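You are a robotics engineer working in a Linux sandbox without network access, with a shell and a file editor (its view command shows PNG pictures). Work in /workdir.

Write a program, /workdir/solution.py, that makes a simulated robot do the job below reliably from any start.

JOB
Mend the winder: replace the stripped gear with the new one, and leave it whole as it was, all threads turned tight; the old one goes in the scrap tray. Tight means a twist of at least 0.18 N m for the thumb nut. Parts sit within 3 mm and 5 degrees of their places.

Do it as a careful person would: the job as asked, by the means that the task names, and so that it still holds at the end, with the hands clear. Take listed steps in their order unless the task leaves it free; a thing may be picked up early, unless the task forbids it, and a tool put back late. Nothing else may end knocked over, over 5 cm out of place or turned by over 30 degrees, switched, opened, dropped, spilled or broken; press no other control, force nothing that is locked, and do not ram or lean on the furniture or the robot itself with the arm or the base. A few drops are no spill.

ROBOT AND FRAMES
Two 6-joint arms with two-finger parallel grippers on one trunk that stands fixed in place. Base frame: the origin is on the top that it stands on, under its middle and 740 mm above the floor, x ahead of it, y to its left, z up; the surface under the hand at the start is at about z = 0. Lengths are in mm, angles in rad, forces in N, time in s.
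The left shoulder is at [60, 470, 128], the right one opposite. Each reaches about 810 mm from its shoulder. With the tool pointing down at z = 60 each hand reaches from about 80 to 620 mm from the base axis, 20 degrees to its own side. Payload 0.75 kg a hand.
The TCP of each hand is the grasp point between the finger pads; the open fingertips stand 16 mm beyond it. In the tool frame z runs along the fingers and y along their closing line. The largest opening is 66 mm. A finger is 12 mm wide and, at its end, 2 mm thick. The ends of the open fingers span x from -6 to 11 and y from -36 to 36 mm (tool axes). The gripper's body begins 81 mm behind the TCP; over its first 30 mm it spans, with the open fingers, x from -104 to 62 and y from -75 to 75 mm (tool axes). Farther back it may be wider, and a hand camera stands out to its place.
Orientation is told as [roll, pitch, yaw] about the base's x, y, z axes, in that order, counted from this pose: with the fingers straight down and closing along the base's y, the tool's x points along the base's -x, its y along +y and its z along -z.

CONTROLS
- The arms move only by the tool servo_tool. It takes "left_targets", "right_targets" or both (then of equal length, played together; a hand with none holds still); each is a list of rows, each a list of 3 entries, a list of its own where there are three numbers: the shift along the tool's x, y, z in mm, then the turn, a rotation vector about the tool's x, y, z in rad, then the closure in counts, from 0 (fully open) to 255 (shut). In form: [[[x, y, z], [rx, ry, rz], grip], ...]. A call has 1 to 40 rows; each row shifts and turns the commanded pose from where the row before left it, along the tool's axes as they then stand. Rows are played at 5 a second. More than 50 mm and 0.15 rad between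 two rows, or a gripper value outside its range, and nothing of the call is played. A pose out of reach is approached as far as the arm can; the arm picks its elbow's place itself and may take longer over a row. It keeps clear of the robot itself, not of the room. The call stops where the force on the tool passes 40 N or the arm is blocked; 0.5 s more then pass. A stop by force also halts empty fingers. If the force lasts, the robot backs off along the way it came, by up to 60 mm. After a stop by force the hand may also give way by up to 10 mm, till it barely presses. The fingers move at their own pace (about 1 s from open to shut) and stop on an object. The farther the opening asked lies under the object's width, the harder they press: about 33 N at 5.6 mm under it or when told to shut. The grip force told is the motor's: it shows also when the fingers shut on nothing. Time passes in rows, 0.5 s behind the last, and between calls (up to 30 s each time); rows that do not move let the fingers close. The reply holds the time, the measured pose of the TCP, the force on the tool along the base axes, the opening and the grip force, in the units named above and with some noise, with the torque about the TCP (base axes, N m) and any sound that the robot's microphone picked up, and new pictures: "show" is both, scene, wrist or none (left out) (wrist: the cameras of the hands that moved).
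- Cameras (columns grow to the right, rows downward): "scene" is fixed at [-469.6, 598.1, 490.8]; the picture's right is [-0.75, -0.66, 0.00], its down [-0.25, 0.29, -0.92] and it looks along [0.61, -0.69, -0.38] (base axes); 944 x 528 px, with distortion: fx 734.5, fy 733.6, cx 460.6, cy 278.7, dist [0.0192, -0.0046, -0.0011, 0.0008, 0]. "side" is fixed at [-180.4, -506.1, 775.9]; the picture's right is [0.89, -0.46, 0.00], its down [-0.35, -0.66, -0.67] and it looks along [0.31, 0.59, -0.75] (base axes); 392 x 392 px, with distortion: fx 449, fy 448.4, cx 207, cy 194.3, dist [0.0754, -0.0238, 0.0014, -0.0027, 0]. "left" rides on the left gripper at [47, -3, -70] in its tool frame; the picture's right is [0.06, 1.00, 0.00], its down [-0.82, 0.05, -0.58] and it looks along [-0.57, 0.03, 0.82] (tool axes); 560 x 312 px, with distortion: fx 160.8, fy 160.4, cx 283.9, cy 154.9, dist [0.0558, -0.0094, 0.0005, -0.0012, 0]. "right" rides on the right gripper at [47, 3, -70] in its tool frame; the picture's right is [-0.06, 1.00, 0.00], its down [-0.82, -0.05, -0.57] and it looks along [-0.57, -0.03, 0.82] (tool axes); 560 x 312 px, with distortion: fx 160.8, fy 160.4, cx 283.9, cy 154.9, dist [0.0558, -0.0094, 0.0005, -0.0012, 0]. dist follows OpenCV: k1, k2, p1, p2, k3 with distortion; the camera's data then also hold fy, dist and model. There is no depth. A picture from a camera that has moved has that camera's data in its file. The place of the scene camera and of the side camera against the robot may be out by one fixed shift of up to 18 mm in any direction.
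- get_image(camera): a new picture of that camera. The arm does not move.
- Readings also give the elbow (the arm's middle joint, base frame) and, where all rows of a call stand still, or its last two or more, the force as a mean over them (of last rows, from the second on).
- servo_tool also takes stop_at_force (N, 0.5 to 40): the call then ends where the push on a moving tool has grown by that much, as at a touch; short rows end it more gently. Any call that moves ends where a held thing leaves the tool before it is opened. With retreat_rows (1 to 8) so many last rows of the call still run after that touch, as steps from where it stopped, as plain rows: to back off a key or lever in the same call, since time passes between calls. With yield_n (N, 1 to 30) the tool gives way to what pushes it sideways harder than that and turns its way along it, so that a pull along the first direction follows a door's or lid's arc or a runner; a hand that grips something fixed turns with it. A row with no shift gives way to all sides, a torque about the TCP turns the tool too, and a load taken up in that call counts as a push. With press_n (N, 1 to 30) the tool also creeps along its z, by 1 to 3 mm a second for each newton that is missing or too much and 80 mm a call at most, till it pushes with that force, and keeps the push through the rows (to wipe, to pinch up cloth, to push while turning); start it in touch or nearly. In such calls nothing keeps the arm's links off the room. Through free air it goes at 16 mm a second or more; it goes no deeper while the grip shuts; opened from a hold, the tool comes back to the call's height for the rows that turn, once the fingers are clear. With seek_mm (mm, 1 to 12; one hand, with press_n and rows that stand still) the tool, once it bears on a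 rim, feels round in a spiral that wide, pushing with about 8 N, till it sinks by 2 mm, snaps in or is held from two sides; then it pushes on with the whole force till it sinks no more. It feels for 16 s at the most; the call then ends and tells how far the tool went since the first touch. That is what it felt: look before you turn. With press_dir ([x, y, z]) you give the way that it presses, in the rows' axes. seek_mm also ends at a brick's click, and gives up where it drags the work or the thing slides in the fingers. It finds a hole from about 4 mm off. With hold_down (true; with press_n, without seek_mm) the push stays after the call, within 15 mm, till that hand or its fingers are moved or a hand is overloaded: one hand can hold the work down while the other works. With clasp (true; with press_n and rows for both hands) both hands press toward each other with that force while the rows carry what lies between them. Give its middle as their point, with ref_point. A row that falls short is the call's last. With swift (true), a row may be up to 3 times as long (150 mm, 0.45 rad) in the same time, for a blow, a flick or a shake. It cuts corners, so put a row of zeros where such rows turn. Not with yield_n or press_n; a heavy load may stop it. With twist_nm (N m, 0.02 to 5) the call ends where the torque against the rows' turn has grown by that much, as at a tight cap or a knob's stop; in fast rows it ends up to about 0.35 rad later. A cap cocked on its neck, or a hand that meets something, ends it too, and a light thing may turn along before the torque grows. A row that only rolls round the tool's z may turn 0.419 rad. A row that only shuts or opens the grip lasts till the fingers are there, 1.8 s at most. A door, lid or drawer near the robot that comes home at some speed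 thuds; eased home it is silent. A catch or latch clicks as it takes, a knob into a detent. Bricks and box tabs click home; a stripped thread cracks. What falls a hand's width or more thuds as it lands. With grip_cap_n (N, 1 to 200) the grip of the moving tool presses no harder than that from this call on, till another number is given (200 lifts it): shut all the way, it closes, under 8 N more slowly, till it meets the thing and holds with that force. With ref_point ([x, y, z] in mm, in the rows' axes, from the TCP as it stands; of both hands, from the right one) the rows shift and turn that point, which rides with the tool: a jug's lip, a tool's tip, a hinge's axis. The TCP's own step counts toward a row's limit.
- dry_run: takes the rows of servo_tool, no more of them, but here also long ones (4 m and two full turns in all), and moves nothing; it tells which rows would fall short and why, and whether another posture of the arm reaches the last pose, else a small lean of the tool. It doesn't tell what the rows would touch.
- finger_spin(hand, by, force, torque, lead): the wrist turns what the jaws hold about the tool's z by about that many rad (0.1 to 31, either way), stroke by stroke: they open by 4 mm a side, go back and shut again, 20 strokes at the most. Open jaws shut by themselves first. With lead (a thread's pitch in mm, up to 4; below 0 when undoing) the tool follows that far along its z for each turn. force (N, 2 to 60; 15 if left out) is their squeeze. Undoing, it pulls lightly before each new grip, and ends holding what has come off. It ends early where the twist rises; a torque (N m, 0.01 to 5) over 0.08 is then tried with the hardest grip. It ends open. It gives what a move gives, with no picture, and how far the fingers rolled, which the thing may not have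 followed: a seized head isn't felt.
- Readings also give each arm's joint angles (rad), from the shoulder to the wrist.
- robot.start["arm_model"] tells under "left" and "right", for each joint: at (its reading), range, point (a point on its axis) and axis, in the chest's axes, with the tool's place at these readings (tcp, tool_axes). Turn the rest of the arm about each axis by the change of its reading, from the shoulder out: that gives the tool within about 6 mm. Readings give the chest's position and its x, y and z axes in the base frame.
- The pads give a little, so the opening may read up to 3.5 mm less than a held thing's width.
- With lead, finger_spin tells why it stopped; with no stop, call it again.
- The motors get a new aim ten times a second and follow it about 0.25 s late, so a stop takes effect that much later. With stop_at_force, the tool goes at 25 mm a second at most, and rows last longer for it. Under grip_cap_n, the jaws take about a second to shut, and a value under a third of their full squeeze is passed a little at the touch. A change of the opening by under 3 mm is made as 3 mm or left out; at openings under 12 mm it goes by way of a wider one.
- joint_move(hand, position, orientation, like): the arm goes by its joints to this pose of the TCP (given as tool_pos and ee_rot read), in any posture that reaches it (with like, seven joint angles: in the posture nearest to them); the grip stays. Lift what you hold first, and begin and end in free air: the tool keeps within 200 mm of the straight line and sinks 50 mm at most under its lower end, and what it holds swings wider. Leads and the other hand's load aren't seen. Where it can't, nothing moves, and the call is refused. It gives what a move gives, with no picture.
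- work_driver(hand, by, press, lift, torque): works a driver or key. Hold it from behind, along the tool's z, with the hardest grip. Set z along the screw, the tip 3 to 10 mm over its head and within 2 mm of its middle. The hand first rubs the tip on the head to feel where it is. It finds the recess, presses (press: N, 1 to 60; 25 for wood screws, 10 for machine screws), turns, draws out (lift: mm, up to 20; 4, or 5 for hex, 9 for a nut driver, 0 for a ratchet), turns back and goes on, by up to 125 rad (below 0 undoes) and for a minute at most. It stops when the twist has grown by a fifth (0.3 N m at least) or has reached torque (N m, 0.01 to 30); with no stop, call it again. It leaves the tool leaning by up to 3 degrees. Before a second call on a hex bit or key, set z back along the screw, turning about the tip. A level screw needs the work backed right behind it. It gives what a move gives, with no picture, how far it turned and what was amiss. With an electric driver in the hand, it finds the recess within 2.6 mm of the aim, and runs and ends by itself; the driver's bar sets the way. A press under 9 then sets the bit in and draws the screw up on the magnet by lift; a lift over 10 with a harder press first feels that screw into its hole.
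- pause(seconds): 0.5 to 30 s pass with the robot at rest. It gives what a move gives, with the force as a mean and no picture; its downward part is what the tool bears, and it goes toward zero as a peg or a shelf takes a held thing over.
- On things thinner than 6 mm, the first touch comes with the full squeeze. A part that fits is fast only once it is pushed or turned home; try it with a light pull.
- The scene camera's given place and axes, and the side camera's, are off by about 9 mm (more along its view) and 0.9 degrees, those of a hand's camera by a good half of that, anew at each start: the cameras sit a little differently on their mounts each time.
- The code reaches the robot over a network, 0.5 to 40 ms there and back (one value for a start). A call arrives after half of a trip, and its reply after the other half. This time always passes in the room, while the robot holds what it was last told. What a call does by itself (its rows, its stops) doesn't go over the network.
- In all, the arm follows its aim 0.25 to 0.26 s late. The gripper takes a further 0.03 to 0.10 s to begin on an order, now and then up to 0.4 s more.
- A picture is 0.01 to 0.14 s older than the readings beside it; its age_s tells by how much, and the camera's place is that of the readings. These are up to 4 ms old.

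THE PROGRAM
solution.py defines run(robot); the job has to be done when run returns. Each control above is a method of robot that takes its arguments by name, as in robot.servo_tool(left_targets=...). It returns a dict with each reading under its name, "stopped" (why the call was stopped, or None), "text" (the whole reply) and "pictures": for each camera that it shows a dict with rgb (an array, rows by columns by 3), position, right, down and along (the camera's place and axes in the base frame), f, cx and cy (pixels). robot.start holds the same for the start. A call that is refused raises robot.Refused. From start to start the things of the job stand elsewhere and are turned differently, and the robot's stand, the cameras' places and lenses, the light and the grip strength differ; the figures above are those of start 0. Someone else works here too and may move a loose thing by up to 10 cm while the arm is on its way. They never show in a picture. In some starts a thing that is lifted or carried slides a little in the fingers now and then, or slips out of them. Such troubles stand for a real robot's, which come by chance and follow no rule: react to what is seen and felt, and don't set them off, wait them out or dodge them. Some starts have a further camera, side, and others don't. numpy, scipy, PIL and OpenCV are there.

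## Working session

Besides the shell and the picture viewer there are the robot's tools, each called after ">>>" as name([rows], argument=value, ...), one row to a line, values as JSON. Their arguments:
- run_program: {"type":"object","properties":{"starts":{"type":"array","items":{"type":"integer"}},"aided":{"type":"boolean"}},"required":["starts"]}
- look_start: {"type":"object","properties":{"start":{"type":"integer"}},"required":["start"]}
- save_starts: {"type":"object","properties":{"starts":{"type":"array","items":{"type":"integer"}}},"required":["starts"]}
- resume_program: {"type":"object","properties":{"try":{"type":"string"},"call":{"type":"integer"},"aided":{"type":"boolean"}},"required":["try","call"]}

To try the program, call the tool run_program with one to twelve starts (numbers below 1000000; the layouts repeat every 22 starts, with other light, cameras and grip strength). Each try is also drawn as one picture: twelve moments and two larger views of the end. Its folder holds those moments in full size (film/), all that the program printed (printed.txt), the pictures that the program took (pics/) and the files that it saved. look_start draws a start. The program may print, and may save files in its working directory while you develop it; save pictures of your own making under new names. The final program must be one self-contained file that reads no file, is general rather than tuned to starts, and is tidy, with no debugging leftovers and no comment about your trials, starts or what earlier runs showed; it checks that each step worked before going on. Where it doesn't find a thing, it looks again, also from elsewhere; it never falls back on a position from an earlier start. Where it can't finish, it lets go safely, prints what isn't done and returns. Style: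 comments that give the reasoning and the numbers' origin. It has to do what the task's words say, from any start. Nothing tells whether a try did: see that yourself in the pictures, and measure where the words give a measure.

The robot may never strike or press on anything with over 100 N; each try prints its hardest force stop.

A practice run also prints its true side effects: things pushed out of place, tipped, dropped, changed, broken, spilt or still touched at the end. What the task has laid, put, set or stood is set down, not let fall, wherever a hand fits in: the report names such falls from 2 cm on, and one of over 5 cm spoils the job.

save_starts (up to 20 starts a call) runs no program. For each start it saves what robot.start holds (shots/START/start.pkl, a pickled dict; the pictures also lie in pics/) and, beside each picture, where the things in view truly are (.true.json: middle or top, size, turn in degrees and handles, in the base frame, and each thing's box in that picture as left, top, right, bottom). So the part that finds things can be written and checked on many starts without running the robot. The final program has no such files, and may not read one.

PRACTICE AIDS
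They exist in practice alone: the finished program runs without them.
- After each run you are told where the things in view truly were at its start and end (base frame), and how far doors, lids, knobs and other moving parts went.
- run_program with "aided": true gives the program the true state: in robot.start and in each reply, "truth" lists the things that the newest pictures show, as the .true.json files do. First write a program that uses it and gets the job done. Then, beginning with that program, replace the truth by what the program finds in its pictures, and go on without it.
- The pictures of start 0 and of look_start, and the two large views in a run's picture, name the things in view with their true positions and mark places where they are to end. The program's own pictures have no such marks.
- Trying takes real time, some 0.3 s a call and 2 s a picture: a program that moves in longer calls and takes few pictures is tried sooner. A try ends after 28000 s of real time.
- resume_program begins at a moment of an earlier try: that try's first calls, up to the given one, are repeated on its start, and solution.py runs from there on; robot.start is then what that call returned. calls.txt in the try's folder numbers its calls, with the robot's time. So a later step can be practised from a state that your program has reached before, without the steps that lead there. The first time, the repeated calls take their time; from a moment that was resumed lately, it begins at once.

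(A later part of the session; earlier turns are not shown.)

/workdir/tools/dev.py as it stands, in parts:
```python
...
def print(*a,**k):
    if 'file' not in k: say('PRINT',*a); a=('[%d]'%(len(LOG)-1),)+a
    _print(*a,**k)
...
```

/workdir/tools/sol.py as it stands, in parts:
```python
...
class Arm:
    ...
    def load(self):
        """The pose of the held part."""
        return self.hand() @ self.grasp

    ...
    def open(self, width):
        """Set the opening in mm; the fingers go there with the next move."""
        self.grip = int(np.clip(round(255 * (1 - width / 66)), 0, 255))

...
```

```bash
cd /workdir; cat src/i_job.py
```

```text
# ---------------------------------------------------------------- looking and handling

HIGH = 320  # a hand at this height clears even the leaflet, which stands 265 mm tall


class Hands:
    """Finding, taking and placing parts. One arm works while the other waits over its own side."""

    def __init__(self, robot):
        self.robot, self.scene = robot, Scene()
        self.arms = [Arm(robot, side) for side in ("left", "right")]
        self.ready = []  # the arms that have found themselves by the winder

    def look(self):
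        shot = self.arm.picture()
        self.scene.fix(self.arm, shot)
        if self.arm.held:
            self.scene.check_grasp(self.arm, shot)
        return shot

    def travel(self, goal, show=True):
        self.arm.move(*choose_route(self.scene, self.arm, goal), show=show)
        if not alike(self.arm.hand(), goal, 15, 0.15):
            self.scene.blocked.append(goal)
            raise Mishap("the hand does not get to its place")

    def rest(self):
        shoulder = self.arm.chain.shoulder
        self.travel(self.scene.base @ hand_at(shoulder[0] + 240, shoulder[1], HIGH), show=False)

    def use(self, arm):
        if arm is not self.arm:
            self.rest()
            self.arm = arm

    def sight(self, thing):
        """Measure a thing that should be before the camera now."""
        shot = self.look()
        thing.landmark &= shot.fixed
        if not (thing.landmark or self.scene.locate(self.arm, shot, thing)):
            thing.pose = None
            raise Mishap(f"the {thing.name} is not where it was")

    # ------------------------------------------------------------ finding

    def place_base(self, base):
        """Take this as the base frame's pose in the world, also for arms that have not yet found themselves."""
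        self.scene.base = base
        for arm in self.arms:
            if arm not in self.ready:
                arm.base = base

    def find_winder(self):
        """Look over the table from above, and move the world frame from the robot's base to the winder."""
        scene = self.scene
        for self.arm in self.arms[::-1]:
            self.arm.sync()
            if self.arm is not self.arms[0]:
                self.rest()
        for x, y in ((160, 100), (200, 350), (160, -100), (200, -350)):
            if not self.visit(self.arms[y < 0], hand_at(x, y, HIGH)):
                continue
            shot = self.arm.picture()
            shot.camera = self.arm.hand() @ self.arm.mount
            for where in scene.find(self.arm, shot, scene.whole)[:1]:
                self.place_base(inverse(where))
                scene.place_winder()
                self.take_bearings(shot)
                if self.ready:
                    return
                self.place_base(np.eye(4))  # its colours fitted, but its outline did not
                for thing in scene.things:
                    thing.pose = None
        raise Mishap("the winder is nowhere to be seen")

    def take_bearings(self, shot):
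        """Fix the arm by the whole winder, and note the other things that the shot shows."""
        scene, arm = self.scene, self.arm
        if scene.fix(arm, shot, rough=arm not in self.ready) and arm not in self.ready:
            self.ready.append(arm)
        for thing in (scene.leaflet, scene.tray, scene.new_gear):
            if thing.pose is None and arm in self.ready:
                scene.locate(arm, shot, thing)

    def calibrate(self, arm):
        """Look at the winder in three postures, so that the errors of the joints can be told apart."""
        self.use(arm)
        facing = None
        for height, turn in ((250, 0), (200, 0.8), (200, -0.8)):
            yaws = np.arange(-1.5, 1.6, 0.3) if facing is None else [facing + turn]
            goal = choose_viewpoint(self.scene, arm, self.scene.whole.cloud, height, yaws)
            if goal is not None and self.visit(arm, goal):
                facing = yaw_of(inverse(self.scene.base) @ goal) - turn
                self.take_bearings(arm.picture())
        if self.ready == [arm]:
            self.place_base(arm.ends(arm.state)[0])

    def search(self, thing):
        """Look where the thing was last seen, then all over the table. Tells whether it was found."""
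        scene = self.scene
        if self.arm.held:
            self.lay_aside()
        places = [(apply(scene.base, (x, y, 0)), HIGH - 40, (0.0,))
                  for y in (0, 250, -250, 480, -480) for x in (100, 330)]
        if thing.last_seen is not None:
            places.insert(0, (thing.last_seen[:3, 3] * [1, 1, 0], 170, (0.0, 1.2, -1.2, 2.4)))
        for place, height, yaws in places:
            arm = min(self.ready, key=lambda arm: scene.distance(arm, pose(place)) - 100 * (arm is self.arm))
            for yaw in yaws:
                goal = choose_viewpoint(scene, arm, place + 100 * ring(12)[0], height, [yaw])
                if goal is not None and self.visit(arm, goal) and scene.locate(arm, self.look(), thing):
                    return True
        return False

    def visit(self, arm, viewpoint):
        """Take an arm to a viewpoint. Tells whether it got there; if not, there are others."""
        try:
            self.use(arm)
            self.travel(viewpoint)
        except Mishap:
            self.recover()
            return False
        return True

    def need(self, thing):
        if thing.pose is None and not self.search(thing):
            raise Failure(f"the {thing.name} is nowhere to be seen")

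    # ------------------------------------------------------------ taking

    def able(self, part, target):
        """An arm that can grip the part and bring it to the target, or None. The less it is stretched, the better."""
        def stretch(arm):
            places = [where for where in (part.pose, target) if where is not None]
            return max(self.scene.distance(arm, where) for where in places) + 70 * (arm is not self.arms[0])

        return next((arm for arm in sorted(self.ready, key=stretch)
                     if choose_grip(self.scene, arm, part, target)[1] > -np.inf), None)

    def approach(self, part, target=None):
        """Bring the open fingers round a part. It may be moved meanwhile, so look on the way."""
        arm = self.able(part, target)
        if arm is None:
            for arm in self.arms:
                if arm not in self.ready:
                    self.calibrate(arm)
            part.pose = None  # it has to be looked at again
            raise Mishap(f"no hand can get at the {part.name}")
        self.use(arm)
        arm.open(part.opening)
        for _ in range(4):
            grip, value = choose_grip(self.scene, arm, part, target)
            if value == -np.inf:
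                raise Mishap(f"there is no way to grip the {part.name}")
            expected = part.pose
            self.travel(backed(part.pose @ grip, HOVER))
            self.sight(part)
            if alike(expected, part.pose, 10, 0.15):
                break
        for distance, step, within in ((18, 15, (1.5, 2, 0.02)), (0, 10, (0.8, 1, 0.015))):
            expected = part.pose
            arm.move(backed(part.pose @ grip, distance), step=step, show=True)
            self.sight(part)
            if not alike(expected, part.pose, 4, 0.12):
                raise Mishap(f"the {part.name} has moved")
            if arm.settle(backed(part.pose @ grip, distance), within) > 4:
                self.scene.blocked.append(part.pose @ grip)
                raise Mishap(f"the hand does not get down to the {part.name}")

    def shut_on(self, part):
        """Close the fingers. Gives the part's pose in the hand; the pads put it square and midway between them."""
        arm, part.untouched = self.arm, False
        arm.move_fingers(0)
        if not part.width - 5 < arm.width < part.width + 2.5:
            raise Mishap(f"the fingers did not shut on the {part.name}")
        grasp = inverse(arm.hand()) @ part.pose
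        squared = pose(axes=rotation(np.cross(grasp[:3, 2], grasp[:3, 2] * [1, 0, 1])) @ grasp[:3, :3])
        return pose(apply(grasp, part.waist) * [1, 0, 1] - apply(squared, part.waist)) @ squared

    def lift(self, part, grasp):
        """Draw the gripped part straight up until it is clear of what it sat on."""
        clear = part.free if part.on_shaft(part.pose) else part.pose[2, 3]
        self.arm.held, self.arm.grasp = part, grasp
        part.pose, part.landmark, part.snapped = None, False, False
        self.draw_up(clear)

    def draw_up(self, clear):
        """Raise the held part until its foot is above the height `clear`."""
        arm, part = self.arm, self.arm.held
        way = upright(*part.home[:3, 3], yaw_of(arm.load())) if part.on_shaft(arm.load()) else arm.load()
        arm.move(self.holding_at(way, clear + 16), step=8, learn=False, show=True, may_stop=True)
        if arm.load()[2, 3] < clear + 9:  # a push fit takes its gear along as far as the cover
            if arm.reply["stopped"]:
                arm.sync()
            for force in range(8, 60, 3):
                if not arm.bear_down(-force) or arm.load()[2, 3] > clear + 9:
                    break
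            arm.relax()
        self.look()
        if arm.load()[2, 3] < clear + 7:
            raise Mishap(f"the {part.name} does not come off")

    def tend(self, part):
        """See to it that a part is either well held, or known to stand upright.

        The hand can lean by about 45 degrees either way before its body meets the
        table, so each time that a fallen part is taken up it gains a quarter turn.
        """
        for _ in range(6):
            if self.arm.held is part:
                if not self.arm.slid:
                    return
                self.lay_aside()
            self.need(part)
            if not part.fallen:
                return
            self.approach(part)
            self.pick_up(part)
        raise Mishap(f"the {part.name} does not stay upright")

    def fetch(self, part, target=None):
        """Get the part into a hand that reaches the target, by way of the other hand if need be."""
        self.tend(part)
        if self.arm.held is part:
            return
        if target is not None and self.able(part, target) is None:
            self.hand_over(part)
        self.approach(part, target)
        self.pick_up(part)
        if part.fallen and target is not None:
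            raise Mishap(f"the {part.name} has fallen over")

    def pick_up(self, part):
        self.lift(part, self.shut_on(part))

    # ------------------------------------------------------------ placing

    def holding_at(self, target, height):
        """The hand's pose that holds the part over the target with its foot at this height."""
        return raised(target, height - target[2, 3]) @ inverse(self.arm.grasp)

    def let_go(self):
        arm, part = self.arm, self.arm.held
        arm.relax()
        opening, leaning = part.opening, part.fallen
        part.seen_at(arm.load())
        arm.held = None
        arm.move_fingers(opening)
        arm.move(backed(arm.hand(), HOVER), step=15, show=not leaning)
        if leaning:  # the camera is underneath and sees little, and the part may have toppled
            part.seen_at(part.pose if part.fallen else self.scene.level(part, part.pose))
            self.search(part)
        else:
            self.sight(part)

    def set_down(self, spot):
        """Lower the held part until the floor takes it, then let go."""
        arm, floor = self.arm, spot[2, 3]
        self.travel(self.holding_at(spot, floor + 18))
        self.look()
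        arm.move(self.holding_at(spot, floor + 5), step=6)
        arm.touch(20)
        if arm.load()[2, 3] > floor + 8:
            self.scene.blocked.append(arm.hand())
            raise Mishap(f"the {arm.held.name} does not get down to its place")
        self.let_go()

    def lay_aside(self, arms=None):
        """Set the held part on the table near its place. The cover is large, so room is kept for it."""
        scene, arm, reserved = self.scene, self.arm, []
        cover, part = scene.cover, arm.held
        if cover.landmark:
            grasp = inverse(choose_grip(scene, self.arms[0], cover, None)[0])
            reserved.append((cover.bulk, choose_spot(scene, self.arms[:1], cover, grasp, cover.home[:3, 3], [])))
        spot = choose_spot(scene, arms or [arm], part, arm.grasp, part.home[:3, 3], reserved)
        self.set_down(choose_turn(scene, arm, spot))

    def hand_over(self, part):
        """Move a part to where both arms reach it."""
        self.fetch(part)
        self.lay_aside(self.ready)

    def check_hold(self):
        self.look()
        if self.arm.slid:
            raise Mishap(f"the {self.arm.held.name} has slid in the fingers")

    def slip_on(self, target, seat):
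        """Bring the held part down over its shaft until its foot is at the height `seat`."""
        arm, part = self.arm, self.arm.held
        self.travel(self.holding_at(target, part.free + 18))
        self.check_hold()
        arm.move(self.holding_at(target, part.entry + 4), step=8, show=True)
        self.check_hold()
        entered = arm.joints_for(self.holding_at(target, part.entry - 1), arm.q)
        arm.settle(arm.hand(arm.swung(entered, 5)), (0.6, 2, 0.015), tip=arm.grasp[:3, 3])
        arm.dip(arm.load()[2, 3] - part.entry + 3)
        for seeks in range(4):
            if seeks:  # it bears on the shaft's end or on a step
                arm.seek(8, 4)
            arm.touch(arm.load()[2, 3] - seat + 8)
            if arm.load()[2, 3] < seat + part.proud + 0.5:
                return
        raise Mishap(f"the {part.name} does not go on")

    def recover(self):
        """Get the working hand into free air, with what it still holds."""
        arm, part = self.arm, self.arm.held
        if part and not arm.holds():
            part.last_seen, arm.held = arm.load(), None
        arm.sync()
        if arm.held:
            height = arm.load()[2, 3]
            self.draw_up(max(height - 6, part.free) if apart(arm.load(), part.home) < 20 else height - 6)
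        else:
            if arm.grip == 255:
                arm.move_fingers(arm.width + 14)
            arm.move(arm.lifted(arm.hand(), min(180 - arm.hand()[2, 3], HOVER)), step=10, learn=False, show=True)
            self.look()
```

```bash
cd /workdir; cat src/h_plan.py src/e_arm.py
```

```text
# ---------------------------------------------------------------- planning

HOVER = 55  # the hand looks at a part from this far before it grips it
ROOMY = 17  # the merit of a pose that leaves the fingers about 7 mm


def room(scene, hands, opening, *without):
    """The least clearance of the fingers, which may come down to the table, and of the hand's body."""
    bodies = scene.obstacles(*without)
    fingers, body = (np.vstack([apply(hand, cloud) for hand in hands]) for cloud in (finger_cloud(opening), HAND_CLOUD))
    return (clearance(fingers, bodies).min() * (fingers[:, 2].min() > -1.5),
            min(clearance(body, bodies).min(), 3 * (body[:, 2].min() - 4)))


def merit(scene, arm, hand, opening, *without):
    """How good a pose is to come down to: roomy, and with the wrist well inside its range."""
    if not (arm.reaches(hand) and arm.reaches(backed(hand, HOVER), elbow=0.5)):
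        return -np.inf
    fingers, body = room(scene, [backed(hand, d) for d in (0, 15, 35, HOVER)], opening, *without)
    if min(fingers, body) < 1.5 or clearance(arm.forearm(hand), scene.bulks(*without)).min() < 55:
        return -np.inf
    facing = abs(wrap(yaw_of(inverse(scene.base) @ hand)))
    value = 2 * min(fingers, body / 2, 8) + 0.3 * min(fingers, 12) + 0.1 * min(body, 25) - 0.5 * facing
    value -= 10 * scene.was_blocked(hand)
    return value - 5 * max(0, abs(arm.joints_for(hand)[5]) - 2.4)


def spans(arm, part, where):
    """Whether the arm is long enough to grip the part at this pose and lift it."""
    return any(arm.reaches(where @ grip) and arm.reaches(backed(where @ grip, HOVER), elbow=0.5)
               for grip in part.grips())


def turns_of(part, target):
    """The poses that do as well as the target: a round part may be turned, and a gear by whole teeth."""
    count = 20 if part.period <= Teeth.PITCH and not part.fallen else 1
    return [target @ upright(0, 0, 0, k * Teeth.PITCH) for k in range(count)]


def choose_grip(scene, arm, part, target):
    """The best pose in which to grip a part that is to go to `target` (None: anywhere), and its merit."""
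    grips = part.grips()
    merits = np.array([merit(scene, arm, part.pose @ grip, part.opening, part) for grip in grips])
    merits -= [40 * (np.pi - tilt_of(grip)) for grip in grips]  # a fallen part is best taken from its top's side
    if target is not None and merits.max() > -np.inf:
        there = np.array([merit(scene, arm, target @ grip, part.opening, part) for grip in grips])
        merits += np.maximum(there, there.max() - part.loyalty)
    return grips[merits.argmax()], merits.max()


def choose_turn(scene, arm, target):
    """The turn of the held part at its target that suits the hand best."""
    part = arm.held
    targets = turns_of(part, target)
    merits = np.array([merit(scene, arm, turn @ inverse(arm.grasp), part.opening) for turn in targets])
    if merits.max() == -np.inf:
        raise Mishap(f"there is no room to put the {part.name} there")
    merits[1:] -= part.loyalty
    return targets[merits.argmax()]


def best_rest(part, grasp):
    """The held part on a level floor, as nearly upright as the hand allows: its body must stay above that floor."""
    if not part.fallen:
        return part.rests[0]
    leans = np.radians(range(-65, 66, 5))
    rests = [part.lying(rotvec(DOWN @ rotation((0, lean, 0)) @ grasp[:3, :3])) for lean in leans]
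    return max(rests, key=lambda rest: (apply(rest @ inverse(grasp), HAND_CLOUD)[:, 2].min() > 6
                                        and apply(rest @ inverse(grasp), finger_cloud(0))[:, 2].min() > -1,
                                        rest[2, :3] @ part.rests[0][2, :3]))


def choose_spot(scene, arms, part, grasp, near, reserved):
    """A bare place near `near` at which all these arms can set the part down and take it up.

    Only the table from the robot to a little beyond the winder is used: the
    robot's own feet stand on it, and the survey has seen the rest.
    """
    far = apply(inverse(scene.base), (0, 0, 0))[0] + (60 if scene.leaflet.pose is None else 120)
    grid = np.stack(np.meshgrid(np.arange(0, far, 10), np.arange(-450, 451, 10), [0]), -1).reshape(-1, 3)
    grid = apply(scene.base, grid)
    feet = [apply(scene.base, arm.chain.shoulder * [1, 1, 0]) for arm in arms]
    stretch = np.max([np.linalg.norm(grid - foot, axis=1) for foot in feet], 0)
    rest, bodies, choices = best_rest(part, grasp), scene.obstacles(part) + reserved, []
    cloud = apply(rest, part.cloud)
    cloud = cloud[np.unique((cloud[:, :2] / 12).round(), axis=0, return_index=True)[1]] * [1, 1, 0] + [0, 0, 8]
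    for yaw in (0, np.pi / 2, -np.pi / 2, np.pi) if part.period > Teeth.PITCH or part.fallen else (0,):
        points = grid[:, None] + apply(upright(0, 0, 0, yaw), cloud)
        gap = clearance(points, bodies).min(1)
        on_table = apply(inverse(scene.base), points)[..., 0].min(1) > -45
        cost = np.linalg.norm(grid - near * [1, 1, 0], axis=1) + 8 * np.maximum(0, 38 - gap) + 25 * abs(yaw)
        cost += np.interp(stretch, (420, 555, 590), (0, 70, 400))  # a stretched arm is less exact
        choices += [(cost[k], upright(*grid[k], yaw) @ rest)
                    for k in np.flatnonzero((gap > 8) & on_table & (stretch < 590))]
    choices.sort(key=lambda choice: choice[0])
    for wanted in (ROOMY, -np.inf):
        for _, spot in choices:
            hands = [turn @ inverse(grasp) for turn in turns_of(part, spot)[::2]]
            if part.fallen and not arms[0].reaches(pose(hands[0][:3, 3], rotation((0, 0, np.pi)) @ hands[0][:3, :3])):
                continue  # the next grip may have to lean the other way
            if all(any(merit(scene, arm, hand, part.opening, part) > wanted for hand in hands) for arm in arms):
                return spot
    raise Failure(f"there is no free place for the {part.name}")


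def choose_route(scene, arm, goal):
    """Poses that lead to the goal clear of everything, as low as may be: what slips should not fall far."""
    here = arm.hand()
    cloud = [finger_cloud(max(arm.width, 66 * (1 - arm.grip / 255))), HAND_CLOUD]
    cloud = np.vstack(cloud + ([apply(arm.grasp, arm.held.cloud)] if arm.held else []))

    def gap(poses, bodies):
        points = np.vstack([apply(m, cloud) for m in poses])
        return min(clearance(points, bodies).min(), points[:, 2].min())

    def at_least(m, z):
        return raised(m, max(0, z - m[2, 3]))

    def climb(m, z):
        """Straight up to this height; where the arm is too short for that, on towards the shoulder."""
        top, highest = at_least(m, z), arm.lifted(m, z - m[2, 3])
        if highest[2, 3] > z - 1:
            return [top]
        inwards = unit((apply(scene.base, arm.chain.shoulder) - m[:3, 3]) * [1, 1, 0])
        nearer = (pose(d * inwards) @ top for d in range(20, 300, 20))
        return [highest, next((m for m in nearer if arm.reaches(m, elbow=0.5)), top)]

    corners = [pose((a[0, 3], b[1, 3], 0), m[:3, :3]) for a, b in ((here, goal), (goal, here)) for m in (here, goal)]
    # As a last resort the robot's own body is left to the robot, which keeps clear of it.
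    demands = [(13, scene.obstacles()), (4, scene.obstacles()), (4, scene.bulks())]
    for (wanted, bodies), z in itertools.product(demands, np.arange(min(here[2, 3], goal[2, 3]), 345, 12)):
        up, down = climb(here, z), climb(goal, z)[::-1]  # nothing overhangs, so straight up and down is free
        for via in [[]] + [[at_least(corner, z)] for corner in corners]:
            way = up + via + down
            if gap(way, bodies) > wanted and all(arm.reaches(m, elbow=0.4) for m in way if not alike(m, here, 1, 1)) \
                    and all(gap(arm.line(a, b, 12), bodies) > wanted for a, b in zip(way, way[1:])):
                stops = [here] + way + [goal]
                return [b for a, b in zip(stops, stops[1:]) if not alike(a, b, 1e-3, 1e-5)] or [goal]
    raise Mishap("no clear way leads there")


def choose_viewpoint(scene, arm, points, height, yaws):
    """A pose at this height, at one of these yaws, from which the camera sees most of the points."""
    middle, shoulder = points.mean(0), apply(scene.base, arm.chain.shoulder)
    inwards = unit((shoulder - middle) * [1, 1, 0])
    choices = []
    for yaw in yaws:
        for back in sorted(range(-200, 400, 20), key=abs):
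            hand = hand_at(*(middle + back * inwards)[:2], height, yaw + yaw_of(scene.base)) @ pose((height / 12, 0, 0))
            if arm.reaches(hand) and min(room(scene, [hand], 66)) > 20 and not scene.was_blocked(hand):
                arm.lens.camera = hand @ arm.mount
                choices.append((arm.lens.shows(points, [(finger_solids(66), hand)]).mean() - 0.05 * abs(yaw), hand))
                break
    return max(choices, key=lambda choice: choice[0])[1] if choices else None


# ---------------------------------------------------------------- arms

LEVERS = np.array([1, 1, 1, 100, 100, 100.0])  # makes turns comparable with shifts, in mm
STILL = [[0, 0, 0], [0, 0, 0]]


class Mishap(Exception):
    """Something did not go as planned; the step can be tried again."""


class Failure(Exception):
    """The job cannot be finished."""


class Chain:
    """Kinematics of one arm in the base frame, from the robot's own arm model."""

    JOINTS = [0, 1, 3, 4, 5, 6]  # the third joint of the model is a dummy

    def __init__(self, start, side):
        model = start["arm_model"][side]
        chest = pose(start["chest position"], np.array(start["chest axes"]).T)
        self.at = np.array(model["at"])[self.JOINTS]
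        self.limits = np.array(model["range"])[self.JOINTS]
        self.axes = unit(np.array(model["axis"])[self.JOINTS]) @ chest[:3, :3].T
        self.points = apply(chest, np.array(model["point"])[self.JOINTS])
        axes = Rotation.from_matrix(np.array(model["tool_axes"]).T).as_matrix()
        self.tool = chest @ pose(model["tcp"], axes)
        self.shoulder = self.points[1]
        self.roll_sign = -np.sign(self.axes[0, 2])  # the hand's yaw is this times (last - first joint)

    def links(self, q):
        """The tool's pose, and each joint's axis and a point on it."""
        m, axes, points = np.eye(4), [], []
        for axis, point, angle in zip(self.axes, self.points, q - self.at):
            axes.append(m[:3, :3] @ axis)
            points.append(apply(m, point))
            r = rotation(axis * angle)
            m = m @ pose(point - r @ point, r)
        return m @ self.tool, np.array(axes), np.array(points)

    def forward(self, q):
        """The tool's pose and its Jacobian (shift and turn per joint, base axes)."""
        tool, axes, points = self.links(q)
        return tool, np.vstack([np.cross(axes, tool[:3, 3] - points).T, axes.T])

    def solve(self, goal, q):
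        """Joint angles near q that give the pose, or None."""
        for _ in range(25):
            tool, jacobian = self.forward(q)
            error = np.r_[goal[:3, 3] - tool[:3, 3], rotvec(goal[:3, :3] @ tool[:3, :3].T)]
            if np.abs(error * LEVERS).max() < 0.01:
                return q
            step = np.linalg.lstsq(jacobian, error, rcond=None)[0]
            q = q + step * min(1.0, 0.4 / np.abs(step).max())
        return None

    def usual(self, goal):
        """A first guess for a pose: the arm turned towards it, the elbow up."""
        x, y = goal[:2, 3] - self.shoulder[:2]
        swing = -self.roll_sign * np.arctan2(y, x)
        return np.array([swing, 0.4, 1.5, 0, 1.3, wrap(swing + self.roll_sign * yaw_of(goal))])


class Arm:
    """One arm, moved in the world frame by where its fingers truly are.

    The motors' readings are off by a few degrees. A Kalman filter, fed by every
    picture of the winder, keeps these errors in `state`: joint offsets, sag of
    shoulder and elbow, the base's place in the world, the fingers' place on the
    wrist, and a small rest that holds only nearby.
    """

    OFFSETS, SAG, BASE, TOOL, REST = slice(0, 6), slice(6, 8), slice(8, 11), slice(11, 17), slice(17, 23)
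    FIRST_DOUBT = spread([0.015, 0.02, 0.02, 0.05, 0.04, 0.05], [0.02] * 2, [30, 30, 0.1],
                         [0.8] * 3, [0.004] * 3, [0.5] * 3, [0.002] * 3)
    REST_SPREAD = spread([0.5] * 3, [0.002] * 3)
    ROLL_LIMIT = 2.75  # of the last joint, well inside its range
    STIFFNESS = np.array([80, 220, 270, 22, 60, 10])  # of the joints, roughly, in N m a rad
    CONTACT = 14  # N; friction alone reads as 4 to 7 N on the way down and 8 to 12 N on the way up
    JERK = np.array([1.0, 1.5, 1.5, 1.2, 1.2, 1.5]) / 1000  # scatter of where each joint stops, rad

    def __init__(self, robot, side):
        self.robot, self.side = robot, side
        self.chain = Chain(robot.start, side)
        self.base = np.eye(4)  # first guess of the base frame's pose in the world
        self.state = np.zeros(23)
        self.doubt = self.FIRST_DOUBT
        # A joint's aim less its angle after a move down or up, 400 mm out; refined as it moves.
        self.band = np.array([[-2.5, 2.5], [-36, -1], [-13.5, 2], [-2, 2.5], [-4.5, 3.5], [-6, 6]]) / 1000
        self.grip, self.sounds = 0, []
        self.held = self.grasp = None  # the part in the fingers, and its pose in the tool frame
        self.slid = False  # whether that part sits too badly to be fitted
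        self.read(robot.start)
        self.aim, self.fixed_at = self.reading, self.q
        self.lens = Shot(robot.start["pictures"][side])
        self.mount = find_mount(self.lens, inverse(self.reading) @ self.lens.told, self.width)

    def read(self, reply):
        side = self.side
        self.reply = reply
        turn = Rotation.from_euler("xyz", reply[side + "_ee_rot"]).as_matrix()
        self.reading = pose(reply[side + "_tool_pos"], turn @ DOWN)
        joints = np.array(reply[side + "_joint angles"])[Chain.JOINTS]
        solved = self.chain.solve(self.reading, joints)  # the pose is told more finely than the joints
        self.q = joints if solved is None else solved
        self.width = reply[side + "_gripper_width"]
        self.force = np.array(reply[side + "_ft_force"])
        self.torque = np.array(reply[side + "_ft_torque"])
        if reply.get("heard"):
            self.sounds.append(reply["heard"])

    def picture(self):
        """The hand camera's picture: that of the last move if it brought one."""
        pictures = self.reply.pop("pictures", None) or self.robot.get_image(camera=self.side)["pictures"]
        return Shot(pictures[self.side])

    # ------------------------------------------------------------ where the hand is

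    def _bend(self, q, state):
        """True less read joint angles. Sag grows with the hand's lever about the joint."""
        bend = state[self.OFFSETS].copy()
        bend[1:3] += state[self.SAG] * self.chain.forward(q)[1][2, 1:3] / 400
        return bend

    def ends(self, state):
        """The base frame in the world, and the fingers in the wrist's tool frame."""
        x, y, yaw = state[self.BASE]
        return upright(x, y, 0, yaw) @ self.base, twist(state[self.TOOL] + state[self.REST])

    def hand(self, q=None, state=None):
        q, state = self.q if q is None else q, self.state if state is None else state
        base, tool = self.ends(state)
        return base @ self.chain.forward(q + self._bend(q, state))[0] @ tool

    def load(self):
        """The pose of the held part."""
        return self.hand() @ self.grasp

    def joints_for(self, goal, near=None):
        """The readings at which the hand truly has this pose, or None."""
        base, tool = self.ends(self.state)
        goal = inverse(base) @ goal @ inverse(tool)
        q = self.chain.solve(goal, self.chain.usual(goal) if near is None else near + self._bend(near, self.state))
        if q is None:
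            return None
        q = q - self._bend(q - self._bend(q, self.state), self.state)
        return q if near is not None else np.r_[q[:5], wrap(q[5])]

    def reaches(self, goal, elbow=0.65):
        """Whether the pose is within the joints' ranges, with the wrist not straight and the elbow bent this much."""
        q = self.joints_for(goal)
        low, high = self.chain.limits.T
        return q is not None and q[2] > elbow and q[4] > 0.35 and abs(q[3]) < 1.8 \
            and bool(((q > low + 0.05) & (q < high - 0.05)).all())

    def lifted(self, hand, height):
        """The pose raised by this height, or as far as the arm is long."""
        poses = (raised(hand, h) for h in np.arange(height, 0, -6))
        return next((m for m in poses if self.reaches(m, elbow=0.4)), hand)

    def forearm(self, goal):
        """Points from the elbow to the wrist, when the hand has this pose."""
        points = self.chain.links(self.joints_for(goal))[2]
        return apply(self.ends(self.state)[0], np.linspace(points[2], points[4], 10))

    def predict(self):
        """The camera's pose, its covariance, and its change with the state (camera axes)."""
        moved = untwist(inverse(self.hand(self.fixed_at)) @ self.hand()) * LEVERS
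        keep = np.ones(23)
        keep[self.REST] = np.exp(-np.linalg.norm(moved) / 150 - 0.03)
        self.state, self.fixed_at = self.state * keep, self.q
        self.doubt = self.doubt * np.outer(keep, keep)
        self.doubt[self.REST, self.REST] += (1 - keep[-1] ** 2) * self.REST_SPREAD
        camera = self.hand() @ self.mount
        slope = np.stack([untwist(inverse(camera) @ self.hand(state=self.state + d) @ self.mount) / 1e-5
                          for d in 1e-5 * np.eye(23)], 1)
        return camera, slope @ self.doubt @ slope.T, slope

    def correct(self, shift, before, after, slope):
        """Take in that the camera's pose moved by `shift` and its covariance shrank."""
        gain = self.doubt @ slope.T @ np.linalg.inv(before)
        self.state = self.state + gain @ shift
        self.doubt = self.doubt - gain @ (before - after) @ gain.T

    # ------------------------------------------------------------ moving

    def holds(self):
        """The pads give by up to 3.5 mm, and a part may sit off their middle."""
        return self.held is not None and self.width > self.held.width - 7

    def send(self, steps, show=False, may_stop=False, **options):
        """Play rows of shift and turn. Tells whether they all ran."""
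        for first in range(0, len(steps), 40):
            rows = [step + [self.grip] for step in steps[first:first + 40]]
            last = first + 40 >= len(steps)
            self.read(self.robot.servo_tool(**{self.side + "_targets": rows}, **options,
                                            show="wrist" if show and last else "none"))
            stopped = self.reply["stopped"]
            if stopped:
                self.aim = self.reading  # as the robot has it after any stop
            if self.held and not self.holds():
                raise Mishap(f"the {self.held.name} slipped out of the fingers")
            if stopped and not may_stop:
                raise Mishap(stopped)
            if stopped:
                return False
        return True

    def sync(self):
        """Make the robot aim at where the hand is. After a stop, its aim is known only roughly."""
        self.read(self.robot.joint_move(hand=self.side, position=self.reply[self.side + "_tool_pos"],
                                        orientation=self.reply[self.side + "_ee_rot"],
                                        like=self.reply[self.side + "_joint angles"]))
        self.aim = self.reading

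    def play(self, aims, rest=1, **options):
        """Aim the motors at these joint angles, one set a row, then wait for `rest` rows."""
        steps = []
        for q in aims:
            goal = self.chain.forward(q)[0]
            change = untwist(inverse(self.aim) @ goal)
            parts = int(max(np.linalg.norm(change[:3]) / 48, np.linalg.norm(change[3:]) / 0.148)) + 1
            for left in range(parts, 0, -1):
                step = untwist(inverse(self.aim) @ goal) / left
                steps.append([step[:3].tolist(), step[3:].tolist()])
                self.aim = self.aim @ twist(step)
        return self.send(steps + [STILL] * rest, **options)

    def line(self, start, goal, step):
        """Poses along a straight line, easing in and out, turning the way that the wrist allows."""
        ends = [self.joints_for(m) for m in (start, goal)]
        if any(q is None for q in ends):
            raise Mishap("a pose is out of reach")
        allowed = self.chain.roll_sign * ((ends[1] - ends[0]) @ [-1, 0, 0, 0, 0, 1])
        swing = allowed + wrap(yaw_of(goal) - yaw_of(start) - allowed)
        shift = goal[:3, 3] - start[:3, 3]
        lean = rotvec(start[:3, :3].T @ rotation((0, 0, -swing)) @ goal[:3, :3])
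        n = int(max(np.linalg.norm(shift) / step, np.hypot(swing, np.linalg.norm(lean)) / 0.12)) + 1
        pace = np.minimum(1, 0.5 + 0.5 * np.minimum(np.arange(n + 1), np.arange(n + 1)[::-1]))
        return [pose(start[:3, 3] + shift * f, rotation((0, 0, swing * f)) @ start[:3, :3] @ rotation(lean * f))
                for f in np.cumsum(pace)[int(n == 1):] / pace.sum()]

    def slack(self, q, way=0):
        """How far ahead of q to aim the joints so that they get there going down (way -1) or up (way 1).

        The shoulder's friction and its sag both grow with the hand's lever.
        """
        band = self.band.copy()
        band[1] -= np.array([85e-6, 30e-6]) * (abs(self.chain.forward(q)[1][2, 1]) - 400)
        return band.mean(1) + way * (band[:, 1] - band[:, 0]) / 2

    def follow(self, track, learn=True, **options):
        """Run the joints along the track, each aimed ahead by what its friction holds back."""
        steps = np.diff(track, axis=0)
        ways = np.sign(steps) * (np.abs(steps) * len(steps) > 0.001)
        done = self.play([q + self.slack(q, way) for q, way in zip(track, np.vstack([0.7 * ways[0], ways]))], **options)
        misses = track[-1] - self.q
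        if done and learn and abs(self.force[2]) < self.CONTACT and np.abs(misses).max() < 0.03:
            for j in np.flatnonzero(ways[-1]):
                side, miss = int(ways[-1, j] > 0), np.clip(misses[j], -0.015, 0.015)
                self.band[j, side] += 0.25 * miss
                self.band[j, 1 - side] += 0.05 * miss
                self.band[j] = np.sort(self.band[j])
        return done

    def move(self, *goals, step=30, **options):
        """Go through the poses in straight lines, `step` mm a row."""
        here, track = self.hand(), [self.q]
        for goal in goals:
            for between in self.line(here, goal, step):
                track.append(self.joints_for(between, track[-1]))
                if track[-1] is None:
                    raise Mishap("a pose is out of reach")
            here = goal
        return self.follow(np.array(track), **options)

    def settle(self, goal, within, tip=(0, 0, 0)):
        """Nudge the hand until the point `tip` (tool frame) is where `goal` has it.

        `within` bounds the miss sideways, in height and in angle. Small misses are
        left to the light joints, as the shoulder jerks by millimetres when it starts.
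        A nudge may also make things worse, so the bounds widen with each one.
        Returns the last miss as a share of these bounds.
        """
        scale = np.repeat(within, (2, 1, 3))

        def miss(q):
            hand = self.hand(q)
            return np.r_[apply(goal, tip) - apply(hand, tip), rotvec(goal[:3, :3] @ hand[:3, :3].T)] / scale

        for allowed in (1, 1, 1, 1.1, 1.3, 1.5, 1.7, 2, 2.5, np.inf):
            error = miss(self.q)
            worst = max(np.hypot(*error[:2]), abs(error[2]), np.linalg.norm(error[3:]))
            if worst < allowed or (self.force[2] > self.CONTACT and error[2] < -1):
                return worst
            slope = np.stack([(error - miss(self.q + d)) / 1e-4 for d in 1e-4 * np.eye(6)], 1)
            choices = []
            for use in map(np.array, itertools.product((True, False), repeat=6)):
                if use.any():
                    change = np.zeros(6)
                    change[use] = np.linalg.lstsq(slope[:, use], error, rcond=None)[0]
                    scatter = ((slope * self.JERK)[:, use] ** 2).sum()
                    choices.append((((error - slope @ change) ** 2).sum() + scatter, change))
            self.follow(np.array([self.q, self.q + min(choices, key=lambda c: c[0])[1]]), rest=0)

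    def relax(self):
        """Stop pressing: aim each joint at the middle of its friction."""
        self.play([self.q + self.slack(self.q)], rest=0)

    def roll(self, angle, step=0.3, **options):
        """Turn the last joint alone; counter-clockwise from above if the angle is positive."""
        rows = int(abs(angle) / step) + 1
        self.aim = self.aim @ upright(0, 0, 0, -angle)
        return self.send([[[0, 0, 0], [0, 0, -angle / rows]]] * rows, **options)

    def roll_left(self, way, q=None):
        """The angle by which the hand can still turn counter-clockwise (way 1) or clockwise (way -1)."""
        return way * self.ROLL_LIMIT - self.chain.roll_sign * (self.q if q is None else q)[5]

    def swung(self, q, height):
        """The joint angles at which the shoulder alone has raised the hand by this height."""
        return q + np.eye(6)[1] * height / self.chain.forward(q)[1][2, 1]

    def dip(self, depth):
        """Lower the hand by the shoulder alone, 1 mm a row. The other joints stay put, so it keeps its aim."""
        self.follow(np.linspace(self.q, self.swung(self.q, -depth), int(abs(depth)) + 2), learn=False)

    def touch(self, depth):
        """Feel downwards until the hand bears on something, by this depth at most.

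        In free air the hand trails by some mm. Against something fixed, each step adds 4 to 15 N.
        """
        limit, start = np.clip(self.force[2] + 5, 11, self.CONTACT), self.hand()[2, 3]
        for gone in np.arange(2.5, depth + 2.5, 2.5):
            down = self.hand()[2, :3] * -2.5
            self.aim = self.aim @ pose(down)
            self.send([[down.tolist(), [0, 0, 0]]])
            if self.force[2] > limit or start - self.hand()[2, 3] < gone - 9:
                break

    def bear_down(self, force):
        """Push with about this force, or pull if it is negative. Tells whether that stayed under the robot's limit.

        The arm acts as one lever about the shoulder, the other joints locked by their friction. If they
        all had to move, as for a straight line, their friction would take up most of the 40 N limit.
        """
        torques = -force * self.chain.forward(self.q)[1][2] / 1000
        slack = self.slack(self.q, np.eye(6)[1] * np.sign(torques))
        if self.play([self.q + slack + torques / self.STIFFNESS], rest=0, may_stop=True):
            return True
        self.sync()
        return False

    def seek(self, force, width):
        """Let the robot feel round for the bore."""
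        self.send([STILL] * 3, may_stop=True, press_n=force, seek_mm=width)
        self.sync()

    def open(self, width):
        """Set the opening in mm; the fingers go there with the next move."""
        self.grip = int(np.clip(round(255 * (1 - width / 66)), 0, 255))

    def move_fingers(self, width, **options):
        self.open(width)
        self.send([STILL], **options)
```

```bash
cd /workdir; ls runs/037_start110/pics/*.png | sed 's/.*\///' | tr '\n' ' '; python3 - <<'E'
import glob,cv2,numpy as np,json
fs=sorted(glob.glob('runs/037_start110/pics/*.png'))
fs=[f for f in fs if int(f.split('/')[-1][:3])>=305][:16]
ims=[]
for f in fs:
    im=cv2.imread(f); j=json.load(open(f[:-4]+'.json'))
    print(f.split('/')[-1], np.round(j['position']), np.round(j['along'],2))
    im=cv2.resize(im,(560,312)); cv2.putText(im,f.split('/')[-1],(5,20),0,0.7,(0,0,255),2); ims.append(im)
while len(ims)%3: ims.append(ims[0]*0)
cv2.imwrite('/tmp/a.png',np.vstack([np.hstack(ims[i:i+3]) for i in range(0,len(ims),3)]))
E
cat src/g_scene.py
```

```text
000_left.png 000_right.png 000_scene.png 000_side.png 005_left.png 006_left.png 008_left.png 009_left.png 010_left.png 013_right.png 015_right.png 016_right.png 018_right.png 019_right.png 021_right.png 023_right.png 024_right.png 031_right.png 034_left.png 036_left.png 037_left.png 039_left.png 041_left.png 048_left.png 050_left.png 051_left.png 053_left.png 055_left.png 062_left.png 068_left.png 078_left.png 084_left.png 090_left.png 096_left.png 102_left.png 103_left.png 111_left.png 112_left.png 114_left.png 115_left.png 117_left.png 118_left.png 126_left.png 127_left.png 129_left.png 130_left.png 132_left.png 133_left.png 135_left.png 142_left.png 143_left.png 146_right.png 147_right.png 148_right.png 151_right.png 152_right.png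 154_right.png 180_right.png 182_right.png 185_right.png 188_left.png 189_left.png 190_left.png 193_left.png 194_left.png 196_left.png 211_left.png 214_left.png 215_left.png 216_left.png 217_left.png 220_left.png 221_left.png 223_left.png 239_left.png 245_left.png 255_left.png 261_left.png 267_left.png 273_left.png 279_left.png 293_left.png 294_left.png 295_left.png 298_left.png 300_left.png 301_left.png 302_left.png 315_left.png 318_left.png 321_right.png 323_right.png 324_right.png 326_right.png 327_right.png 329_right.png 330_right.png 332_right.png 333_right.png 336_right.png 337_right.png 339_right.png 340_right.png 342_right.png 343_right.png 345_right.png 346_right.png 348_right.png 349_right.png 351_right.png 315_left.png [122. 104. 154.] [ 0.21 -0.49 -0.84]
318_left.png [122. 104. 210.] [ 0.21 -0.49 -0.84]
321_right.png [-30. -98. 187.] [ 0.58 -0.16 -0.8 ]
323_right.png [-31. -98. 244.] [ 0.58 -0.16 -0.8 ]
324_right.png [ 480. -466.  170.] [ 0.55 -0.2  -0.81]
326_right.png [ 478. -464.  220.] [ 0.52 -0.2  -0.83]
327_right.png [ 478. -464.  222.] [ 0.51 -0.21 -0.84]
329_right.png [ 478. -463.  248.] [ 0.5  -0.2  -0.84]
330_right.png [ 478. -462.  251.] [ 0.49 -0.21 -0.85]
332_right.png [ 477. -461.  251.] [ 0.49 -0.21 -0.85]
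333_right.png [ 477. -461.  254.] [ 0.47 -0.2  -0.86]
336_right.png [ 477. -460.  255.] [ 0.47 -0.2  -0.86]
337_right.png [ 477. -461.  261.] [ 0.46 -0.19 -0.87]
339_right.png [ 476. -460.  260.] [ 0.45 -0.19 -0.87]
340_right.png [ 476. -459.  265.] [ 0.44 -0.18 -0.88]
342_right.png [ 476. -459.  264.] [ 0.43 -0.17 -0.88]
# ---------------------------------------------------------------- what is known, and what is seen

# How far a thing may be from where it is looked for: shifts and turns along and about x, y and z.
RESTING = np.diag([4, 4, 1.5, 0.02, 0.02, 0.09])
TUMBLED = np.diag([4, 4, 4, 0.15, 0.15, 0.15])
ON_SHAFT = np.diag([0.5, 0.5, 3.5, 0.07, 0.07, 0.09])  # a push fit that has not snapped can lean by 6 degrees
SLIDING = np.diag([3, 0.4, 3, 0.01, 0.12, 0.085])  # between the pads, about their middle


class Scene:
    """The things on the table, in the world frame."""

    def __init__(self):
        self.frame, self.tray, self.leaflet = make_frame(), make_tray(), make_leaflet()
        self.cone, self.crank, self.nut, self.cover = make_cone(), make_crank(), make_nut(), make_cover()
        self.old_gear, self.new_gear = make_gear("stripped gear", "yellow"), make_gear("new gear", "white")
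        self.outer = [self.cover, self.nut, self.crank, self.cone]
        self.things = [self.frame, self.tray, self.leaflet, self.old_gear, self.new_gear] + self.outer
        self.whole = Thing("winder", [solid.moved(part.home[:3, 3]) for part in self.outer
                                      for solid in part.solids if solid.colour] + self.frame.solids[:1])
        self.base = np.eye(4)
        self.blocked = []  # poses that the hand could not get down to

    def place_winder(self):
        self.frame.pose, self.frame.landmark = np.eye(4), True
        for part in self.outer + [self.old_gear]:
            part.seen_at(part.home)
            part.untouched, part.landmark = False, part in self.outer

    def known(self, *without):
        return [thing for thing in self.things if thing.pose is not None and thing not in without]

    def distance(self, arm, where):
        return apart(self.base @ pose(arm.chain.shoulder), where)

    def was_blocked(self, hand):
        """How often the hand has failed to get to about this pose."""
        return sum(apart(hand, other) < 25 and alike(hand, other, 80, 0.2) for other in self.blocked)

    def bulks(self, *without):
        return [(thing.bulk, thing.pose) for thing in self.known(*without)]

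    def obstacles(self, *without):
        return robot_bodies(self.base) + self.bulks(*without)

    def blockers(self, arm, *without):
        """What may hide something from this arm's camera."""
        bodies = [(finger_solids(arm.width), arm.hand())]
        if arm.held and arm.held not in without:
            bodies.append((arm.held.bulk, arm.load()))
        return bodies + [(thing.opaque, thing.pose) for thing in self.known(*without)]

    def floor_at(self, point, thing):
        """The height of what lies under a point."""
        tops = [solid.top + other.pose[2, 3] for other in self.known(thing, self.leaflet) for solid in other.bulk
                if solid.distance(np.r_[apply(inverse(other.pose), point)[:2], solid.top]) < 0.1]
        return max(tops, default=0.0)

    def level(self, thing, where):
        """The pose in which a thing stands squarely on what lies under it."""
        return upright(*where[:2, 3], self.floor_at(where[:3, 3], thing), yaw_of(where)) @ thing.rests[0]

    def starts(self, thing, point_at):
        """Poses to try for a patch, each as a place on a level floor and a way to lie there.

        point_at(z) is where the line of sight to the patch has the height z. A part
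        may also have fallen over, lie on another thing, or be on its shaft.
        """
        def turns(rest):
            return np.arange(0, 2 * np.pi, np.pi / 12) if thing.period > Teeth.PITCH or 0.1 < tilt_of(rest) < 3 else [0]

        handled, found = not thing.untouched, []
        floors = {self.floor_at(point_at(z), thing) for z in range(0, 70, 5)} if handled else {0}
        for floor, rest in itertools.product(floors, thing.rests if handled else thing.rests[:1]):
            middle = apply(rest, thing.middle)
            point = point_at(floor + middle[2])
            if not handled or self.floor_at(point, thing) == floor:
                found += [(upright(*point[:2], floor, yaw), pose((*-middle[:2], 0)) @ rest) for yaw in turns(rest)]
        for z in np.arange(thing.home[2, 3], thing.entry + 2, 4) if handled else ():
            if apart(pose(point_at(z + thing.middle[2])), thing.home) < np.hypot(*thing.middle[:2]) + thing.radius / 2:
                found += [(upright(*thing.home[:2, 3], z, yaw), np.eye(4)) for yaw in turns(thing.home)]
        return found

    def find(self, arm, shot, thing):
        """Poses at which the thing's patch of colour fits the shot, the best first."""
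        covers = self.blockers(arm, *self.known()) + robot_bodies(self.base)
        if self.leaflet in self.known(thing):
            covers.append((self.leaflet.bulk, self.leaflet.pose))
        others = [] if thing is self.whole else self.known(thing, self.leaflet)
        view = View(shot, covers, [(other.solids, other.pose) for other in others])
        return [where for overlap, where in view.find(thing, self.starts) if overlap > 0.5][:5]

    def fix(self, arm, shot, rough=False):
        """Correct the arm's idea of itself by the winder's outline. Tells whether that showed."""
        camera, before, slope = arm.predict()
        shot.camera = start = camera
        landmarks = [thing for thing in self.known() if thing.landmark]
        if rough:
            found = self.find(arm, shot, self.whole)
            if not found:
                return False
            start = found[0] @ camera
        blockers = self.blockers(arm, *landmarks)

        # The camera is held still and the winder moved instead: `where` is the camera, moved along.
        def edges_at(where):
            shift = where @ inverse(camera)
            return outline(shot, [(thing.solids, shift @ thing.pose) for thing in landmarks], blockers)

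        wide = (8, 5) if rough or np.trace(before[:3, :3]) > 9 else ()
        fit = align(shot, edges_at, start, camera, before, wide + (4, 2.5, 1.5, 1.5))
        if fit.count > 130 and fit.match < 0.6:  # the arm may be farther off than it thinks
            more = 0.1 * arm.FIRST_DOUBT
            wider = before + slope @ more @ slope.T
            points, tangents, _ = edges_at(start)
            again = best_of(align(shot, edges_at, shift @ start, camera, wider, (5, 4, 2.5, 1.5, 1.5))
                            for shift in likely_shifts(shot, points[::3], tangents[::3], (30, 30, 12), (2, 2, 4)))
            if again.match > max(fit.match + 0.15, 0.65):
                fit, before, arm.doubt = again, wider, arm.doubt + more
        if fit.match > GOOD_MATCH:
            arm.correct(untwist(inverse(fit.pose) @ camera), before, fit.covariance, slope)
            shot.camera, shot.fixed = arm.hand() @ arm.mount, True
        return shot.fixed

    def fit(self, arm, shot, thing, where, freedom=RESTING):
        """Align a thing's outline near a pose."""
        level = self.level(thing, where)
        if isinstance(thing, Part) and thing.on_shaft(where):
            where, freedom = upright(*thing.home[:2, 3], where[2, 3], yaw_of(where)), ON_SHAFT
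        else:
            where = level if alike(where, level, 8, 0.1) else where  # lest errors add up from look to look
            freedom = carried(freedom, pose(axes=where[:3, :3]))
        fit = align_thing(shot, thing, where, freedom, self.blockers(arm, thing))
        sunk = -apply(fit.pose, thing.cloud)[:, 2].min()  # one camera tells the distance least well
        fit.pose = raised(fit.pose, max(0, sunk - 1.2))
        return fit

    def locate(self, arm, shot, thing):
        """Measure a thing where it is thought to be, or else anywhere in the shot. Tells whether it shows."""
        fits = [] if thing.pose is None else [self.fit(arm, shot, thing, thing.pose)]
        if not any(fit.match > SURE_MATCH for fit in fits):
            fits += [self.fit(arm, shot, thing, where) for where in self.find(arm, shot, thing)]
        best = best_of(fits)
        if best and best.match < SURE_MATCH and isinstance(thing, Part):  # it may lean on something
            best = preferred(best, self.fit(arm, shot, thing, best.pose, TUMBLED))
        if best is None or best.match < GOOD_MATCH:
            return False
        thing.seen_at(best.pose if thing.pose is None else thing.turned_like(best.pose, thing.pose))
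        return True

    def check_grasp(self, arm, shot):
        """Measure how the held part sits in the fingers; it may have slid."""
        part, load = arm.held, arm.load()

        def fit_with(freedom):
            return align_thing(shot, part, load, carried(freedom, inverse(PADS) @ arm.grasp),
                               [(finger_solids(arm.width), arm.hand())])

        fit = fit_with(SLIDING)
        if fit.match < SURE_MATCH:
            fit = preferred(fit, fit_with(2.5 * SLIDING))
        elif tilt_of(inverse(load) @ fit.pose) * part.radius < 1:  # so slight a lean cannot be told from a shift
            fit = fit_with(SLIDING * [1, 1, 1, 1, 0.02, 1])
        if fit.match > GOOD_MATCH:
            arm.grasp = inverse(arm.hand()) @ part.turned_like(fit.pose, load)
        arm.slid = fit.match < GOOD_MATCH or not part.well_held(arm.grasp)
```

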